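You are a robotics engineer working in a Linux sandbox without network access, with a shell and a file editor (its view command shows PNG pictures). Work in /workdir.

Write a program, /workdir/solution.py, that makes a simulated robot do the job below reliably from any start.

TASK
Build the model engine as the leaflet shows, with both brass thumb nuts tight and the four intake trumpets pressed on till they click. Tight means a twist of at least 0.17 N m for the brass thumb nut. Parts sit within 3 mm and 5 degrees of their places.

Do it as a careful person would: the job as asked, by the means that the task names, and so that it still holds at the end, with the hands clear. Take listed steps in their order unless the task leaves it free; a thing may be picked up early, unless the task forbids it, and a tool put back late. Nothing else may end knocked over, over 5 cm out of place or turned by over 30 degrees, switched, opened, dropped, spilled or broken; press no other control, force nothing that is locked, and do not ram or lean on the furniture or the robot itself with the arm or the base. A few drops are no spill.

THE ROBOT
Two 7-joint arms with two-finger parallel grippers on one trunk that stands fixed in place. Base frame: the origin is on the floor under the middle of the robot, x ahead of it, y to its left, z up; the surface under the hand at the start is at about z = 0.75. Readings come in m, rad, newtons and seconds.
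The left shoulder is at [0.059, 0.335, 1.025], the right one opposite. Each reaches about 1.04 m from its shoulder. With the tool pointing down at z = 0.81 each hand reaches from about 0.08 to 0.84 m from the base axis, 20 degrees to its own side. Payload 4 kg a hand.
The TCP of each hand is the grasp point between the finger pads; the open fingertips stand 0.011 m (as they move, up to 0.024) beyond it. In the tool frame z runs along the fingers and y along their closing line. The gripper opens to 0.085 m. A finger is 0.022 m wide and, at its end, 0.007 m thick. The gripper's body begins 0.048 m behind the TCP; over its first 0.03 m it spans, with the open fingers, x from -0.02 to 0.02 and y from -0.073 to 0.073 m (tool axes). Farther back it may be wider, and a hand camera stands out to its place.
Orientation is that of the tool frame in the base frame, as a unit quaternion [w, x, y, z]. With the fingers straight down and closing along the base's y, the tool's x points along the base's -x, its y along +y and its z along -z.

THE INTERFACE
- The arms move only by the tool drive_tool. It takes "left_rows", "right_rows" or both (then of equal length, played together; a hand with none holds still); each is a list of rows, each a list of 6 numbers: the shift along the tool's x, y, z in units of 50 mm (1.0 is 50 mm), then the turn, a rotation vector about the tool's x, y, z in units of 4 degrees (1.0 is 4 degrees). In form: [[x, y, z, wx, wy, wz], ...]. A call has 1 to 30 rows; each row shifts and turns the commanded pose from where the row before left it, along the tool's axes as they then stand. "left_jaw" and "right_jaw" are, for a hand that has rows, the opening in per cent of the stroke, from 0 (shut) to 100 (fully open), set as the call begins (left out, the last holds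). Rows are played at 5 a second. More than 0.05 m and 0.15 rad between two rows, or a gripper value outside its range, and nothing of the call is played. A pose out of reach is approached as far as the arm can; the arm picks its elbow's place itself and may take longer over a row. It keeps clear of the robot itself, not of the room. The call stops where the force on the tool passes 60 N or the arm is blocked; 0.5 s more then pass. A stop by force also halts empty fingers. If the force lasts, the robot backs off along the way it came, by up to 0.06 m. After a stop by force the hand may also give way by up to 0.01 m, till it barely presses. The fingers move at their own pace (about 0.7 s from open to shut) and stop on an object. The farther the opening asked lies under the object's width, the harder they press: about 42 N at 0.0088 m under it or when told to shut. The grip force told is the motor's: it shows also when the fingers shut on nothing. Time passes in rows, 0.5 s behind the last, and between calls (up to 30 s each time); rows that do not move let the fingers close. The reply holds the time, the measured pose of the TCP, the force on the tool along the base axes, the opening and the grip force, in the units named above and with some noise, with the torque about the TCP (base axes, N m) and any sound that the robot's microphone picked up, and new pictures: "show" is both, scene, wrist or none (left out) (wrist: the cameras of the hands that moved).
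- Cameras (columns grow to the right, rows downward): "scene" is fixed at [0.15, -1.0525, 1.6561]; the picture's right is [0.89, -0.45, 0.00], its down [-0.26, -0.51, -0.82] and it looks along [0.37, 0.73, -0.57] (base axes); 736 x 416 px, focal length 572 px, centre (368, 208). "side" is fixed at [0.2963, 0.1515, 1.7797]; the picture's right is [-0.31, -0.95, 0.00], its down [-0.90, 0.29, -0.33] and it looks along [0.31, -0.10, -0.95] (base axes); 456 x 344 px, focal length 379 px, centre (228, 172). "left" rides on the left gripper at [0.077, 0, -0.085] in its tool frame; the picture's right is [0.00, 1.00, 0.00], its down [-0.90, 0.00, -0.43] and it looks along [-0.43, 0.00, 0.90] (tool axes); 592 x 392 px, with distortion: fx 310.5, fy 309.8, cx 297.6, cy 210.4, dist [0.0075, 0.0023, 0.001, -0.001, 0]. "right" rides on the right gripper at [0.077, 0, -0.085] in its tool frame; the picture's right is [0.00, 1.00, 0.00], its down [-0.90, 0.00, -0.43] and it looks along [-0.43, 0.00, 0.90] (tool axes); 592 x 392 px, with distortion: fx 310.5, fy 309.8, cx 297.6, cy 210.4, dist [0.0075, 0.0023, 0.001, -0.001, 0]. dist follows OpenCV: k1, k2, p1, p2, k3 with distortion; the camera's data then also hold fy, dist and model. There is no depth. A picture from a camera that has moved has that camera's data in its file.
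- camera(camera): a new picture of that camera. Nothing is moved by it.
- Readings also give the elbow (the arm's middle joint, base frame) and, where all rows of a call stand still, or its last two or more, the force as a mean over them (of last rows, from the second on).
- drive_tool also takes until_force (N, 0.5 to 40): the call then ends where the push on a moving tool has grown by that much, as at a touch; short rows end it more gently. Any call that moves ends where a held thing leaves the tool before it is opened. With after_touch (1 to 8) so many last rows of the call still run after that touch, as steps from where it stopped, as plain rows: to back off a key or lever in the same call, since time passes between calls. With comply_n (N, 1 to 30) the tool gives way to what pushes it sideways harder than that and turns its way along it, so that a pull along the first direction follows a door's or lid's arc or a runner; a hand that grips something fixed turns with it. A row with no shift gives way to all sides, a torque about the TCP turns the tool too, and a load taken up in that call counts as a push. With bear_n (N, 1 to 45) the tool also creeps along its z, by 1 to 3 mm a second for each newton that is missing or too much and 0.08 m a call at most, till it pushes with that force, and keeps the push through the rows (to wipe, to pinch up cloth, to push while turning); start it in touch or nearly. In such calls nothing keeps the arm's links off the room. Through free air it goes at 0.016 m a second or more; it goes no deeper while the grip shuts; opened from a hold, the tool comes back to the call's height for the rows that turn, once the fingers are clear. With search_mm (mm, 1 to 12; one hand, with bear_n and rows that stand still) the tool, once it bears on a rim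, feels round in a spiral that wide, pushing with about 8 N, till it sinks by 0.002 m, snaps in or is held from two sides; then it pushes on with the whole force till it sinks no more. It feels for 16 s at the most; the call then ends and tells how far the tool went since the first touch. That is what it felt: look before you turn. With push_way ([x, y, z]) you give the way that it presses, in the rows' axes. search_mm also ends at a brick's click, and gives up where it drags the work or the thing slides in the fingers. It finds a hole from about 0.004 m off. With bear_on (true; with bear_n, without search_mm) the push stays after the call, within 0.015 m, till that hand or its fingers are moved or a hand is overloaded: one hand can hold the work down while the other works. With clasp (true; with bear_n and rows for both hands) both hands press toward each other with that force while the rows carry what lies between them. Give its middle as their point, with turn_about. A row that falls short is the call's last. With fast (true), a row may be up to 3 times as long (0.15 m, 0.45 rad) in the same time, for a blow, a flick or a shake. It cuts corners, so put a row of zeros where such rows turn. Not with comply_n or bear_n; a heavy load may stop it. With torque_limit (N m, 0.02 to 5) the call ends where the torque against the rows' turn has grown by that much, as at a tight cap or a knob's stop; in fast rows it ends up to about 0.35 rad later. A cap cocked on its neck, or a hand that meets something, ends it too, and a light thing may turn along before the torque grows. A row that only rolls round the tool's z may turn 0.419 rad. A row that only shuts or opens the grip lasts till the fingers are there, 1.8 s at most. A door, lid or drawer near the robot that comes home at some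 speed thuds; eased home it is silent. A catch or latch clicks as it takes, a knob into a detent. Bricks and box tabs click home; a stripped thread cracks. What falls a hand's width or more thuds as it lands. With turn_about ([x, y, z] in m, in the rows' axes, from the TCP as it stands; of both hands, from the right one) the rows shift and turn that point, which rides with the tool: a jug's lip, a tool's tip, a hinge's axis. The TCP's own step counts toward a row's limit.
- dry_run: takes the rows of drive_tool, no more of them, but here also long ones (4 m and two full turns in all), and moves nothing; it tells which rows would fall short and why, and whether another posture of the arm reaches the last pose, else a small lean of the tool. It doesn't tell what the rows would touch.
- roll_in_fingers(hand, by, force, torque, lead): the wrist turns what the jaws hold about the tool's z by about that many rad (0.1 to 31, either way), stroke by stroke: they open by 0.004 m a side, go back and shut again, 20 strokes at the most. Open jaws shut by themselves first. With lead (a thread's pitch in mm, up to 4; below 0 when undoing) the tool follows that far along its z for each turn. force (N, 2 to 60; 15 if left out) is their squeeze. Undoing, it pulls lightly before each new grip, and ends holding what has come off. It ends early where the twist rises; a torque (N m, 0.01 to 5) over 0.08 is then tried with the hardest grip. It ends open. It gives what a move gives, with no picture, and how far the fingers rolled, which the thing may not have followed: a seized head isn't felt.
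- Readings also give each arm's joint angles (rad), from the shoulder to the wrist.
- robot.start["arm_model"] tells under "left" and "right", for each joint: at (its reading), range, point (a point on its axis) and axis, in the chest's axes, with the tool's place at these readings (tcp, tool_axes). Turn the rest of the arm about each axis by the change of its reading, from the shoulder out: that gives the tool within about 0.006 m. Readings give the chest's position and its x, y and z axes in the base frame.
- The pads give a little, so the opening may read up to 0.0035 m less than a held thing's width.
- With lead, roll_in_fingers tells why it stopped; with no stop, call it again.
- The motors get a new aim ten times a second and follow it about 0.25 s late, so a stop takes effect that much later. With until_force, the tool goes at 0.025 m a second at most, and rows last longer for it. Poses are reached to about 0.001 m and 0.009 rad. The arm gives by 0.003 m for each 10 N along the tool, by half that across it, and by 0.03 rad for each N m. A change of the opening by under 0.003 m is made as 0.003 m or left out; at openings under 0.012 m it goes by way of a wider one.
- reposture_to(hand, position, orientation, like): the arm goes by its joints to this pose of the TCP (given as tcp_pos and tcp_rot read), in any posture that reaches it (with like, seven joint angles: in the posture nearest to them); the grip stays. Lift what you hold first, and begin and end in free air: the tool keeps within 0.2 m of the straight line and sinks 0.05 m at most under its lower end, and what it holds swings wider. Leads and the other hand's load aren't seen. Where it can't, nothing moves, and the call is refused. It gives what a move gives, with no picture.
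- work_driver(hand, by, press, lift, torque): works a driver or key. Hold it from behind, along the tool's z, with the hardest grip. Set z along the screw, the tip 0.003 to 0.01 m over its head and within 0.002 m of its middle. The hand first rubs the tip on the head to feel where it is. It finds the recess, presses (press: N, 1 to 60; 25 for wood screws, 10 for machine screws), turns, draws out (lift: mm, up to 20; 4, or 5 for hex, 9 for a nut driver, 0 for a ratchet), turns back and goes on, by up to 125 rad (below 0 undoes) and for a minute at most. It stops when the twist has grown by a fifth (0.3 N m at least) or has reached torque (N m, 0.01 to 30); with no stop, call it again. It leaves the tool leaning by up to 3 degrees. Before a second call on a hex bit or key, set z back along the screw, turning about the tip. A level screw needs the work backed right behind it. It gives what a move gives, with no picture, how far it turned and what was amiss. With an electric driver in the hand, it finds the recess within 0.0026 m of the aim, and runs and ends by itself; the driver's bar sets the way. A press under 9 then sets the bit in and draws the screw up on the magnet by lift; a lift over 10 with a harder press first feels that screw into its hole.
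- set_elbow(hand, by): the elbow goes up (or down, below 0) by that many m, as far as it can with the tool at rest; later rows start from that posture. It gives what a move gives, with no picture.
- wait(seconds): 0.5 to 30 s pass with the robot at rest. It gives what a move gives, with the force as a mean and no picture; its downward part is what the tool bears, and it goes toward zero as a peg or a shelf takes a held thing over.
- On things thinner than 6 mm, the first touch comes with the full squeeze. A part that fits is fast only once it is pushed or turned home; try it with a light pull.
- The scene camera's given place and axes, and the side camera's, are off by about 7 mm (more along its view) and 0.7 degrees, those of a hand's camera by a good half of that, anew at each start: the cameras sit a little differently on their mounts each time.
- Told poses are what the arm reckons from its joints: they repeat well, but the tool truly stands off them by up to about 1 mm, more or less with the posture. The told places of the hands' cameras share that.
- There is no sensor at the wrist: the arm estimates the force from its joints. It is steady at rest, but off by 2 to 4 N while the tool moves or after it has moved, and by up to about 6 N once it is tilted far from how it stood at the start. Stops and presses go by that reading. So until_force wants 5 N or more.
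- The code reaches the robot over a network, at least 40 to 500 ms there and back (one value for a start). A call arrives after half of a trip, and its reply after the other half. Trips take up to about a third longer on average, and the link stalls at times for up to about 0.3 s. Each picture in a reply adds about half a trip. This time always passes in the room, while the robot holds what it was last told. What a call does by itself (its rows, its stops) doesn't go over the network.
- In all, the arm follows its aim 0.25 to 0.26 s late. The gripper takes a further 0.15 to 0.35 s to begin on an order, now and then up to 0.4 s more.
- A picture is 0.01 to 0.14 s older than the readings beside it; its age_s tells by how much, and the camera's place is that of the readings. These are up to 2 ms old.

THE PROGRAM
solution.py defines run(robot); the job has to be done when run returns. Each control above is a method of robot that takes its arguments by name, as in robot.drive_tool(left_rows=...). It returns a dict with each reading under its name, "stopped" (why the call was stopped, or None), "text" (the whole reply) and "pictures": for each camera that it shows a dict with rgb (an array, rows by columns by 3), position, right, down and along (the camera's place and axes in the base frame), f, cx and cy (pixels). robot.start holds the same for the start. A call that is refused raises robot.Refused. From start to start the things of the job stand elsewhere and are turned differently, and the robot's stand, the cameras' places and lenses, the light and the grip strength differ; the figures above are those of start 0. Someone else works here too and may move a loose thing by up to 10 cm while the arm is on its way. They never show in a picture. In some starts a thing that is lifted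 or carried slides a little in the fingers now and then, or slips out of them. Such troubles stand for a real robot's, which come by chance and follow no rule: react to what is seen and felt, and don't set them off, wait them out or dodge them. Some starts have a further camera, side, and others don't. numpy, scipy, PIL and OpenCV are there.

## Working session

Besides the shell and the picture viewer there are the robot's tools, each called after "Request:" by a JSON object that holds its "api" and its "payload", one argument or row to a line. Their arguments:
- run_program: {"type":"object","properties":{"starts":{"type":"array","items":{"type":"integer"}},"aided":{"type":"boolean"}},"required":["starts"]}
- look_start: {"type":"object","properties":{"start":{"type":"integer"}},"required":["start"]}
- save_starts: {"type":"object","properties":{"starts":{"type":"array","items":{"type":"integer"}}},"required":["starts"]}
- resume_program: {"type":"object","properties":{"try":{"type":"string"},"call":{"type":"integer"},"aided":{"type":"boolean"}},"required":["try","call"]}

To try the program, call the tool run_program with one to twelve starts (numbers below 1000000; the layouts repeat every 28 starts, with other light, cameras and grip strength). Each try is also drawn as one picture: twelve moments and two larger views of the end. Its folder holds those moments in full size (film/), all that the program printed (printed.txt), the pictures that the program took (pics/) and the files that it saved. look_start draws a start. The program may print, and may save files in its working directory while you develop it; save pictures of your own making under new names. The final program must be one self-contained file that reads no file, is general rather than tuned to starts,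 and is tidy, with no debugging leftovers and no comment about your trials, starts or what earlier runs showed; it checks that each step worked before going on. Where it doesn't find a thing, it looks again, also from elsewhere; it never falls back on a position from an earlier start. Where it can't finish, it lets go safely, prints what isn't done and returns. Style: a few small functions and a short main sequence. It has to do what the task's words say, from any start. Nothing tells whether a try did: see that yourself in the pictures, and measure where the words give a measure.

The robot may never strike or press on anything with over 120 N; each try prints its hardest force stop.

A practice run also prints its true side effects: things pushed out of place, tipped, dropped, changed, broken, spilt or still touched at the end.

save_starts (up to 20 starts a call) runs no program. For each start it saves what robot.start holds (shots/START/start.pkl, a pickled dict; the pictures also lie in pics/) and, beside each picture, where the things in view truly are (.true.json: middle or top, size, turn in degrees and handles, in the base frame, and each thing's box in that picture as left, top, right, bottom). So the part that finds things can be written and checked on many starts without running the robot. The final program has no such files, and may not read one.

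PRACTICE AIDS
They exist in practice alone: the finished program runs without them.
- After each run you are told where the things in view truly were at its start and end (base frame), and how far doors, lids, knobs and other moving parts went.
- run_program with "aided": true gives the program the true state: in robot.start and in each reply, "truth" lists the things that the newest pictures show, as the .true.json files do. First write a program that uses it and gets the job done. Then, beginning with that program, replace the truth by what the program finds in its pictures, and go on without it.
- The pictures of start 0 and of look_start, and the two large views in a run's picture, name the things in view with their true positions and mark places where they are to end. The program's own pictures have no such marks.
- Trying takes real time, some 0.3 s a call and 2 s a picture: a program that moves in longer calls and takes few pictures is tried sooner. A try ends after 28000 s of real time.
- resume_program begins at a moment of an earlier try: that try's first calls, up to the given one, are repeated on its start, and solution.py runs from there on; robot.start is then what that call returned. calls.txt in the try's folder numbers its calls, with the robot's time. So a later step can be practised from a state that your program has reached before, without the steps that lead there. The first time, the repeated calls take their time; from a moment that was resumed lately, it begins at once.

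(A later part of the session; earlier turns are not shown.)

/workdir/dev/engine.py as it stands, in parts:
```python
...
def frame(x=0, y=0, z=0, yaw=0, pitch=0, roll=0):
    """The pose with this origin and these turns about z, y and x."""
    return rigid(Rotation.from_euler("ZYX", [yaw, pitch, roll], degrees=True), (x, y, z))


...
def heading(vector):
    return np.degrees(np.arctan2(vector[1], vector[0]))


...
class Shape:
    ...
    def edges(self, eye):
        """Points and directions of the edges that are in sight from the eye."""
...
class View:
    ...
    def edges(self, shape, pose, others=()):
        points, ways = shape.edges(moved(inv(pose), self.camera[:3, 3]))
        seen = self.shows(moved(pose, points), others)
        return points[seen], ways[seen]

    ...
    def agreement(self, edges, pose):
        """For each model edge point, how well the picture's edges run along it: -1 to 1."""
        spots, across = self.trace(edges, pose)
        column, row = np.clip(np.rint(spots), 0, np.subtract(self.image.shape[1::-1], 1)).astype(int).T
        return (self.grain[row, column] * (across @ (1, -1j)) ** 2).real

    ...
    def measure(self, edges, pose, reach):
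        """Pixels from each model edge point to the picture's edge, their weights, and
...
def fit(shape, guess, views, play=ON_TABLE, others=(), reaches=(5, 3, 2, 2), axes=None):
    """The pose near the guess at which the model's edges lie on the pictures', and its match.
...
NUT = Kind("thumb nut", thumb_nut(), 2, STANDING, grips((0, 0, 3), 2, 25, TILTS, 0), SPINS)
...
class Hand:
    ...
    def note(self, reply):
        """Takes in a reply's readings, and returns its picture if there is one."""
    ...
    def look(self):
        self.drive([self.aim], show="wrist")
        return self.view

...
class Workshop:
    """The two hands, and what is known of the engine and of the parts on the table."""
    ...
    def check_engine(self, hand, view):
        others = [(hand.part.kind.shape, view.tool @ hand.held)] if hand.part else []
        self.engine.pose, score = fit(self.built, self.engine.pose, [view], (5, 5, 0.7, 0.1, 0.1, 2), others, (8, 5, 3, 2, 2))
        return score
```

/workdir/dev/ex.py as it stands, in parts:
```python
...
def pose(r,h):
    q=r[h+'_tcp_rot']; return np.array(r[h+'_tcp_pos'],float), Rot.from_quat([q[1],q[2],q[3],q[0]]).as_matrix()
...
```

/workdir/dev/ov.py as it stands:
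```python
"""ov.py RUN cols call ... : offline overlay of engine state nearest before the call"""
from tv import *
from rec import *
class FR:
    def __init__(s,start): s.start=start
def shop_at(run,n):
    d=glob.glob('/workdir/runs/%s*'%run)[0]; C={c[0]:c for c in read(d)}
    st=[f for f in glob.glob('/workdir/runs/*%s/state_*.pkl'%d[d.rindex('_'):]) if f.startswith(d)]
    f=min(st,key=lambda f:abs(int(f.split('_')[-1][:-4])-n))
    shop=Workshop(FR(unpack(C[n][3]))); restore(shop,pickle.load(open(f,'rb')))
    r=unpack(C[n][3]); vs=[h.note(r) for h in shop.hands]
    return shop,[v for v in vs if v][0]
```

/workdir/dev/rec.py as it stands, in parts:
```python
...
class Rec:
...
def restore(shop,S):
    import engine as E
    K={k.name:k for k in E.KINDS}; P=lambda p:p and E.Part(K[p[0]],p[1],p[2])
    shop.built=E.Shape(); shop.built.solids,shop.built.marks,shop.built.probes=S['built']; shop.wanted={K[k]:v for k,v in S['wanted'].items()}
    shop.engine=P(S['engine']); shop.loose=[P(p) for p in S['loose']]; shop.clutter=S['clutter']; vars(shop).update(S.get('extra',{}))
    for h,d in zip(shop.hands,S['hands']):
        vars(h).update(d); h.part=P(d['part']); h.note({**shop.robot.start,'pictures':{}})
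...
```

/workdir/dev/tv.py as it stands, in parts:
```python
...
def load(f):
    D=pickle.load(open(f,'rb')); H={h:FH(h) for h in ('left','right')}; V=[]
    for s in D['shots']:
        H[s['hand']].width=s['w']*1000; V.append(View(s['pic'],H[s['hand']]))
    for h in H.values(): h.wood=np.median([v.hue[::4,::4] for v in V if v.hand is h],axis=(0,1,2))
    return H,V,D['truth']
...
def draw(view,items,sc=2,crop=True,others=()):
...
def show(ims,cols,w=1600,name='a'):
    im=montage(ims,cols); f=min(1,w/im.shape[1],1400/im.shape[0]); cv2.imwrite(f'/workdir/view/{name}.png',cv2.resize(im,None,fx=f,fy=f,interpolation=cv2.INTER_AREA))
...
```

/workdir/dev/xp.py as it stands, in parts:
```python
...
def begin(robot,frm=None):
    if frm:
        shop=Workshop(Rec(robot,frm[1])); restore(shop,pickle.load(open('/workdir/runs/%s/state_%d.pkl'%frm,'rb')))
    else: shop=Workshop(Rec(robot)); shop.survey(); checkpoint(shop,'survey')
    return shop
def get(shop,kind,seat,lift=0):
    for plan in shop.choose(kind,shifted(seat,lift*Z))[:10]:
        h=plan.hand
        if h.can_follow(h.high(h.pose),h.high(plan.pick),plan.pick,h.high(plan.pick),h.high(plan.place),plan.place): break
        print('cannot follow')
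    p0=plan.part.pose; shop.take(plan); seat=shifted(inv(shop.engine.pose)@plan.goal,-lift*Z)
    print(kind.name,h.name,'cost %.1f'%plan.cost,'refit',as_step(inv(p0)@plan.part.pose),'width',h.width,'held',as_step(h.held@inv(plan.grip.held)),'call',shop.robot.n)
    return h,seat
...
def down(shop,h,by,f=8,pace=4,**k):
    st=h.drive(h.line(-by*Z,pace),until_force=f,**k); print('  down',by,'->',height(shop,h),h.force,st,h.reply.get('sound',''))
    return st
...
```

View /workdir/view/a.png

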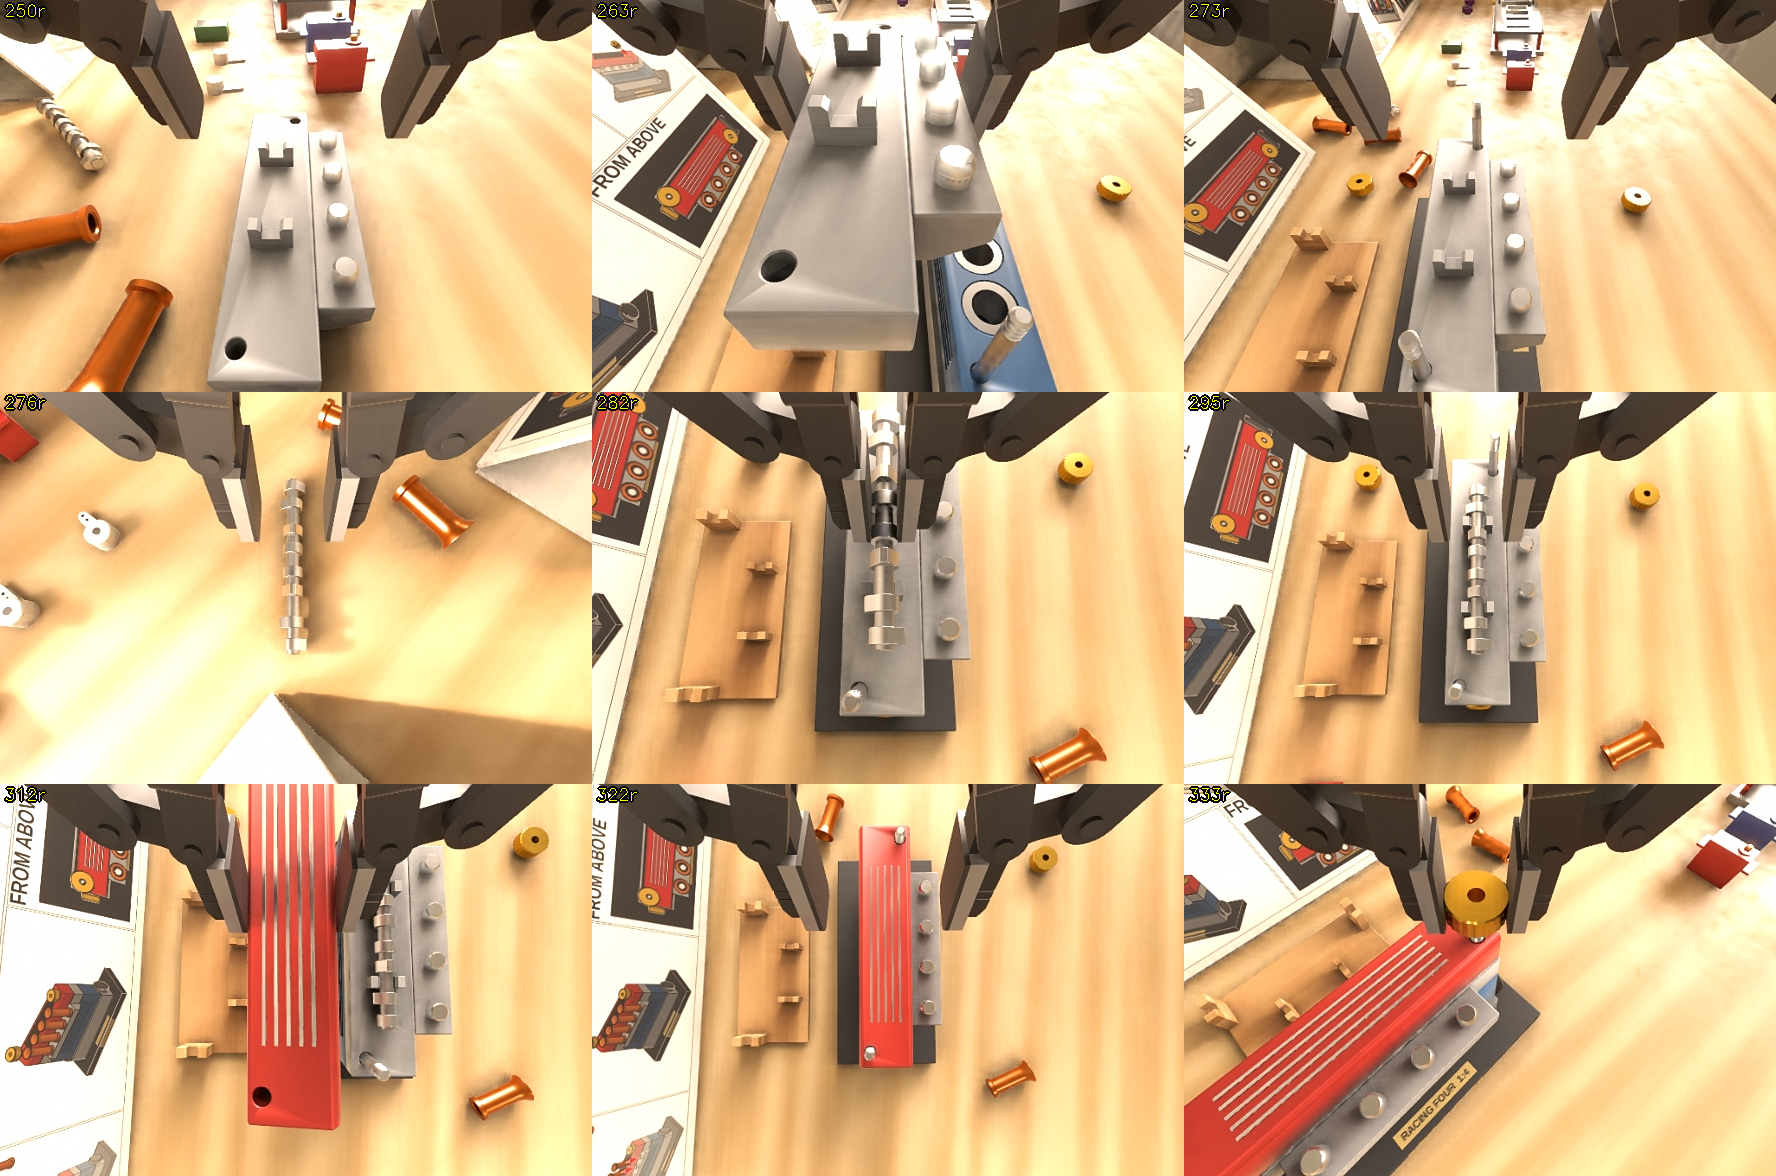

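```bash
cd /workdir/dev; cat > ../solution.py <<'E'
import sys; sys.path.insert(0,'/workdir/dev')
from xp import *
def run(robot):
    shop=begin(robot,('010_start0',345)); h=shop.hands[1]; seat=frame(68,-10,127)
    down(shop,h,14,6,1.5)
    for by,lead in ((6.3,1.0),(6.3,1.0),(12.6,1.0),(12.6,1.0),(12.6,1.0)):
        r=shop.robot.roll_in_fingers(hand='right',by=by,lead=lead,torque=0.22); h.note(r); h.aim=h.pose
        print(r['t'],r['text'].split('1.0]]')[-1],[k for k in r if not k.startswith(('left','right_','chest'))],h.width,h.force,r['right_ft_torque'],r['right_joint angles'][6],(inv(shop.engine.pose)@h.pose)[:3,3])
        v=h.look(); shop.check_engine(h,v)
        best=max((fit(NUT.shape,shop.engine.pose@frame(68,-10,z),[v],(.5,.5,3,.01,.01,.01),[],(6,3,2,2),shop.engine.pose) for z in(128,131,134)),key=lambda e:e[1])
        print('   nut',(inv(shop.engine.pose)@best[0])[:3,3],best[1],heading(shop.engine.pose[:3,0]),shop.robot.n)
        if 'twist' in r['text'] and 'rose' in r['text']: break
E
```

```text
(no output)
```

Request:
{"api": "resume_program", "payload": {
  "try": "010_start0",
  "call": 345
}}

```text
start 0: the program ran to its end; ended at 692 s after 11 calls; force stops 0; side effects: none; picture: runs/011_start0/film.png
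truly, at the start (base frame, m): engine crankcase middle [0.608, -0.101, 0.82], turned -86.0 degrees; crankshaft middle [0.742, -0.079, 0.775], turned -87.0 degrees; cylinder block middle [0.449, 0.158, 0.77], turned -156.0 degrees; cylinder liner middle [0.835, 0.236, 0.764], turned 45.0 degrees; cylinder liner middle [0.816, 0.186, 0.764], turned 139.0 degrees; cylinder liner middle [0.605, 0.067, 0.764], turned -81.0 degrees; cylinder liner middle [0.51, -0.11, 0.764], turned -155.0 degrees; cylinder head middle [0.604, -0.304, 0.767], turned -95.0 degrees; camshaft middle [0.755, -0.395, 0.757], turned -49.0 degrees; cam cover middle [0.715, 0.133, 0.762], turned -84.0 degrees; brass thumb nut middle [0.726, -0.218, 0.757], turned -43.0 degrees; brass thumb nut middle [0.45, -0.212, 0.757], turned 15.0 degrees; intake trumpet middle [0.48, 0.012, 0.76], turned -62.0 degrees; intake trumpet middle [0.727, -0.303, 0.76], turned 102.0 degrees; intake trumpet middle [0.673, -0.247, 0.76], turned 165.0 degrees; intake trumpet middle [0.796, -0.32, 0.76], turned 82.0 degrees
truly, at the end (base frame, m): engine crankcase middle [0.607, -0.1, 0.82], turned -86.0 degrees; crankshaft middle [0.607, -0.101, 0.789], turned -86.0 degrees; cylinder block middle [0.607, -0.1, 0.814], turned 93.0 degrees; cylinder liner middle [0.61, -0.142, 0.82], turned -11.0 degrees; cylinder liner middle [0.608, -0.114, 0.82], turned 107.0 degrees; cylinder liner middle [0.606, -0.086, 0.82], turned -15.0 degrees; cylinder liner middle [0.605, -0.058, 0.82], turned -132.0 degrees; cylinder head middle [0.597, -0.101, 0.85], turned -87.0 degrees; cam cover middle [0.607, -0.1, 0.866], turned -87.0 degrees; brass thumb nut middle [0.726, -0.218, 0.757], turned -43.0 degrees; brass thumb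 nut middle [0.602, -0.168, 0.885], turned -52.0 degrees; intake trumpet middle [0.48, 0.012, 0.76], turned -62.0 degrees; intake trumpet middle [0.727, -0.303, 0.76], turned 102.0 degrees; intake trumpet middle [0.673, -0.247, 0.76], turned 165.0 degrees; intake trumpet middle [0.796, -0.32, 0.76], turned 82.0 degrees; wooden shaft rest middle [0.721, -0.081, 0.764], turned -87.0 degrees
  down 14 -> [ 68.44  -9.65 134.06] [ 0.4 -0.4  0.3] stopped in row 10 (right hand): the force on the tool changed by as much as was asked; the commanded pose now lies on the row's line, as far along as the tool got 
518.0 
fingers rolled: 6.301
strokes: 3 ['stopped', 'text', 't', 'fingers rolled', 'strokes', 'pictures'] 38.1 [ 0.9 -0.3 -0.3] [0.27, 0.1, -0.05] -0.929 [ 67.8   -6.56 159.9 ]
   nut [ 68.03 -10.16 133.01] 0.7428835238872072 -86.49417480829686 348
552.6 
fingers rolled: 6.301
strokes: 4 ['stopped', 'text', 't', 'fingers rolled', 'strokes', 'pictures'] 38.1 [0.3 0.9 0. ] [-0.19, 0.01, 0.05] -0.967 [ 67.45  -9.81 159.05]
   nut [ 68.07 -10.19 132.05] 0.7564600440965218 -86.45117465342425 350
615.2 
fingers rolled: 12.601
strokes: 6 ['stopped', 'text', 't', 'fingers rolled', 'strokes', 'pictures'] 38.1 [-0.6 -0.4 -1.5] [0.28, -0.13, 0.07] -1.014 [ 68.16 -10.03 156.88]
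   nut [ 68.2  -10.16 130.13] 0.6992451701795115 -86.43778477210459 352
677.1 
fingers rolled: 12.601
strokes: 6 ['stopped', 'text', 't', 'fingers rolled', 'strokes', 'pictures'] 37.5 [-0.3 -0.1 -0.1] [-0.14, 0.02, 0.04] -1.038 [ 67.65 -10.12 153.78]
   nut [ 68.25 -10.17 128.23] 0.7335215008440223 -86.42287702662607 354
690.9 
fingers rolled: 0.192
strokes: 2
stopped: the twist at the wrist rose to the torque asked for ['stopped', 'text', 't', 'fingers rolled', 'strokes', 'pictures'] 37.5 [-0.8  0.1 -1.7] [-0.13, -0.12, 0.02] -1.388 [ 67.09 -10.27 153.47]
   nut [ 68.08 -10.23 127.78] 0.6989546518244563 -86.50568021273645 356
```

```bash
cd /workdir/dev
cat > ../solution.py <<'E'
import sys,pickle; sys.path.insert(0,'/workdir/dev')
from xp import *
def run(robot):
    shop=Workshop(Rec(robot,356)); restore(shop,pickle.load(open('/workdir/runs/010_start0/state_345.pkl','rb'))); h=shop.hands[1]; h.part=None; h.aim=h.pose
    def tell():
        v=h.look(); T=h.reply['truth']; shop.check_engine(h,v)
        print('    ',[(t['name'][-5:],t['centre'][2],t['yaw']) for t in T if t['name'][-3:] in('nut','ase') and t['centre'][2]>.8],'%.2f'%heading(shop.engine.pose[:3,0]))
    tell()
    for tq in (0.22,0.26,0.3,0.35,0.42,0.5,0.6,0.8,1.0,1.5):
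        r=shop.robot.roll_in_fingers(hand='right',by=1.5,lead=1.0,torque=tq); h.note(r); h.aim=h.pose
        print(tq,r['t'],r['text'].split('1.0]]')[-1].replace('\n',' '),r.get('sound'))
        tell()
E
```

```text
(no output)
```

Request:
{"api": "resume_program", "payload": {
  "try": "011_start0",
  "call": 356,
  "aided": true
}}

```text
start 0: the program ran to its end; ended at 856 s after 21 calls; force stops 0; side effects: none; picture: runs/012_start0/film.png
truly, at the start (base frame, m): engine crankcase middle [0.608, -0.101, 0.82], turned -86.0 degrees; crankshaft middle [0.742, -0.079, 0.775], turned -87.0 degrees; cylinder block middle [0.449, 0.158, 0.77], turned -156.0 degrees; cylinder liner middle [0.835, 0.236, 0.764], turned 45.0 degrees; cylinder liner middle [0.816, 0.186, 0.764], turned 139.0 degrees; cylinder liner middle [0.605, 0.067, 0.764], turned -81.0 degrees; cylinder liner middle [0.51, -0.11, 0.764], turned -155.0 degrees; cylinder head middle [0.604, -0.304, 0.767], turned -95.0 degrees; camshaft middle [0.755, -0.395, 0.757], turned -49.0 degrees; cam cover middle [0.715, 0.133, 0.762], turned -84.0 degrees; brass thumb nut middle [0.726, -0.218, 0.757], turned -43.0 degrees; brass thumb nut middle [0.45, -0.212, 0.757], turned 15.0 degrees; intake trumpet middle [0.48, 0.012, 0.76], turned -62.0 degrees; intake trumpet middle [0.727, -0.303, 0.76], turned 102.0 degrees; intake trumpet middle [0.673, -0.247, 0.76], turned 165.0 degrees; intake trumpet middle [0.796, -0.32, 0.76], turned 82.0 degrees
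truly, at the end (base frame, m): engine crankcase middle [0.607, -0.1, 0.82], turned -87.0 degrees; crankshaft middle [0.607, -0.101, 0.789], turned -86.0 degrees; cylinder block middle [0.607, -0.1, 0.814], turned 93.0 degrees; cylinder head middle [0.597, -0.101, 0.85], turned -87.0 degrees; cam cover middle [0.607, -0.1, 0.866], turned -87.0 degrees; brass thumb nut middle [0.726, -0.218, 0.757], turned -43.0 degrees; brass thumb nut middle [0.601, -0.169, 0.885], turned -79.0 degrees; intake trumpet middle [0.48, 0.012, 0.76], turned -62.0 degrees; intake trumpet middle [0.727, -0.303, 0.76], turned 102.0 degrees; intake trumpet middle [0.673, -0.247, 0.76], turned 165.0 degrees; intake trumpet middle [0.796, -0.32, 0.76], turned 82.0 degrees; wooden shaft rest middle [0.721, -0.081, 0.764], turned -87.0 degrees; engine leaflet middle [0.888, -0.059, 0.883], turned -88.0 degrees; red servo middle [0.555, -0.45, 0.772], turned -90.0 degrees; white servo saver middle [0.652, -0.455, 0.756], turned -90.0 degrees; racing seat middle [0.52, 0.38, 0.766], turned -90.0 degrees
     [('kcase', 0.82, -86.0), ('b nut', 0.885, -52.0)] -86.58
0.22 705.2  fingers rolled: 0.035 strokes: 2 stopped: the twist at the wrist rose to the torque asked for None
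     [('kcase', 0.82, -86.0), ('b nut', 0.885, -54.0)] -86.55
0.26 718.6  fingers rolled: 0.017 strokes: 2 stopped: the twist at the wrist rose to the torque asked for None
     [('kcase', 0.82, -86.0), ('b nut', 0.885, -60.0)] -86.48
0.3 731.4  fingers rolled: 0.017 strokes: 2 stopped: the twist at the wrist rose to the torque asked for None
     [('kcase', 0.82, -86.0), ('b nut', 0.885, -64.0)] -86.58
0.35 745.0  fingers rolled: 0.017 strokes: 2 stopped: the twist at the wrist rose to the torque asked for None
     [('kcase', 0.82, -86.0), ('b nut', 0.885, -69.0)] -86.60
0.42 758.0  fingers rolled: 0.017 strokes: 2 stopped: the twist at the wrist rose to the torque asked for None
     [('kcase', 0.82, -86.0), ('b nut', 0.885, -74.0)] -86.50
0.5 775.2  fingers rolled: 1.501 strokes: 2 None
     [('kcase', 0.82, -86.0), ('b nut', 0.885, -76.0)] -86.57
0.6 792.1  fingers rolled: 1.501 strokes: 2 None
     [('kcase', 0.82, -86.0), ('b nut', 0.885, -77.0)] -86.56
0.8 815.9  fingers rolled: 1.501 strokes: 2 None
     [('kcase', 0.82, -86.0), ('b nut', 0.885, -78.0)] -86.57
1.0 831.9  fingers rolled: 1.501 strokes: 2 None
     [('kcase', 0.82, -87.0), ('b nut', 0.885, -79.0)] -86.62
1.5 855.1  fingers rolled: 1.501 strokes: 2 None
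     [('kcase', 0.82, -87.0), ('b nut', 0.885, -79.0)] -86.55
```

```bash
ls -la --time-style=full-iso /workdir/runs/01[01]*/{solution.py,printed.txt} /workdir/runs/00[89]*/{solution.py,printed.txt} | cut -c30-
```

```text
 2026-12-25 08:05:16.056564729 +0000 /workdir/runs/008_start0/printed.txt
 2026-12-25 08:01:28.037878970 +0000 /workdir/runs/008_start0/solution.py
 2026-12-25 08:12:28.246956608 +0000 /workdir/runs/009_start0/printed.txt
 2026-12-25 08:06:27.598140915 +0000 /workdir/runs/009_start0/solution.py
 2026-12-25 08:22:29.491759201 +0000 /workdir/runs/010_start0/printed.txt
 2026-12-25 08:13:23.691485384 +0000 /workdir/runs/010_start0/solution.py
 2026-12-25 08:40:35.318501500 +0000 /workdir/runs/011_start0/printed.txt
 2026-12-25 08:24:53.159918798 +0000 /workdir/runs/011_start0/solution.py
```

```bash
cd /workdir/dev
cat > t_dim.py <<'E'
from ov import *
# bundle over close views: per-line mean miss (mm) for one part at its seat
def lines(shape,pose,views,others):
    out={}
    for v,oth in zip(views,others):
        p=pose(v); pts,ways=v.edges(shape,p,oth)
        if not len(pts): continue
        miss,w,sl=v.measure((pts,ways),p,4)
        for q,d,m,ww,s in zip(pts,ways,miss,w,sl): out.setdefault(len(out),(q,d,m,ww,s))
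    return out
ims=[]
for n,kind,z in ((273,HEAD,83.7),(295,CAMSHAFT,113.5),(322,COVER,103.7)):
    shop,v=shop_at('010',n); seat=shop.engine.pose@frame(z=z)
    for m in (n,273):
        s2,v2=shop_at('010',m); e=v2.edges(kind.shape,seat); print(kind.name,m,v2.agreement(e,seat).mean())
    ims.append(draw(v,[(shop.built,shop.engine.pose)],3))
shop,v=shop_at('010',312); p,s=fit(COVER.shape,v.tool@[g for g in COVER.grips if not g.held[0,2]][0].held,[v],(3,.5,1.5,.5,2,.5),(),(10,6,3,2,2),v.tool)
ims.append(draw(v,[(COVER.shape,p)],3))
show(ims,4,1900)
E
python t_dim.py
```

```text
cylinder head 273 0.35495837585203194
cylinder head 273 0.35495837585203194
camshaft 295 0.3598502613912131
camshaft 273 -0.007465532205760514
cam cover 322 0.7590169034699924
cam cover 273 0.2797586530764364Traceback (most recent call last):
  File "/workdir/dev/t_dim.py", line 17, in <module>
    shop,v=shop_at('010',312); p,s=fit(COVER.shape,v.tool@[g for g in COVER.grips if not g.held[0,2]][0].held,[v],(3,.5,1.5,.5,2,.5),(),(10,6,3,2,2),v.tool)
                                                          ~~~~~~~~~~~~~~~~~~~~~~~~~~~~~~~~~~~~~~~~~~~^^^
IndexError: list index out of range
```

View /workdir/view/a.png

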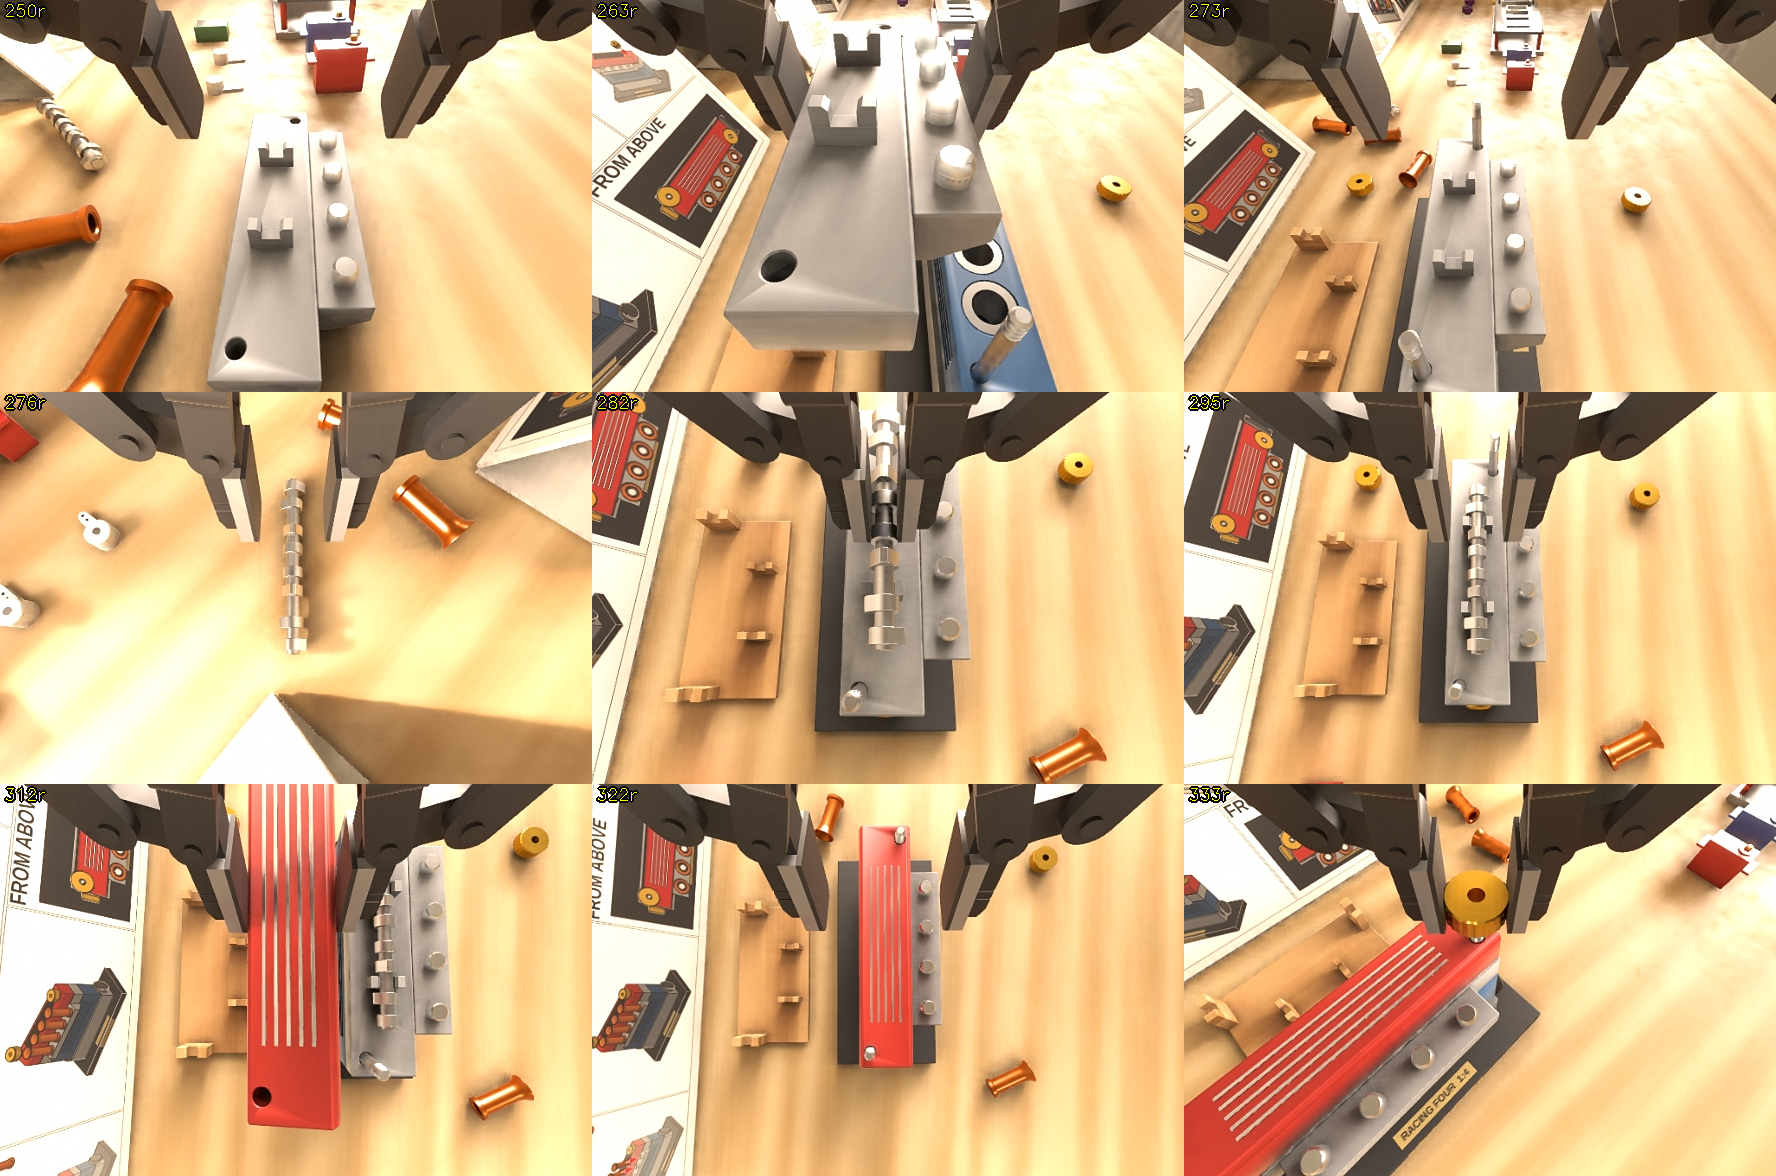

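```bash
cd /workdir; ls dev dev/src; wc -l dev/src/*; cat dev/src/0*.py 2>/dev/null
```

```text
dev:
__pycache__
build.py
cal0.pkl
ed.py
engine.py
ex.py
fit0.py
m_2.py
m_3.py
m_4.py
m_all.py
m_case.py
mont.py
ov.py
pic.py
poses.pkl
rec.py
src
t_cal.py
t_chroma.py
t_clut.py
t_col.py
t_dim.py
t_find.py
t_leaf.py
t_plan.py
t_plan2.py
t_show.py
tab.py
truthtab.py
tv.py
two.sh
xp.py

dev/src:
1_shapes.py
2_vision.py
3_parts.py
4_hands.py
5_plan.py
6_shop.py
  279 dev/src/1_shapes.py
  281 dev/src/2_vision.py
   90 dev/src/3_parts.py
  144 dev/src/4_hands.py
   69 dev/src/5_plan.py
  127 dev/src/6_shop.py
  990 total
```

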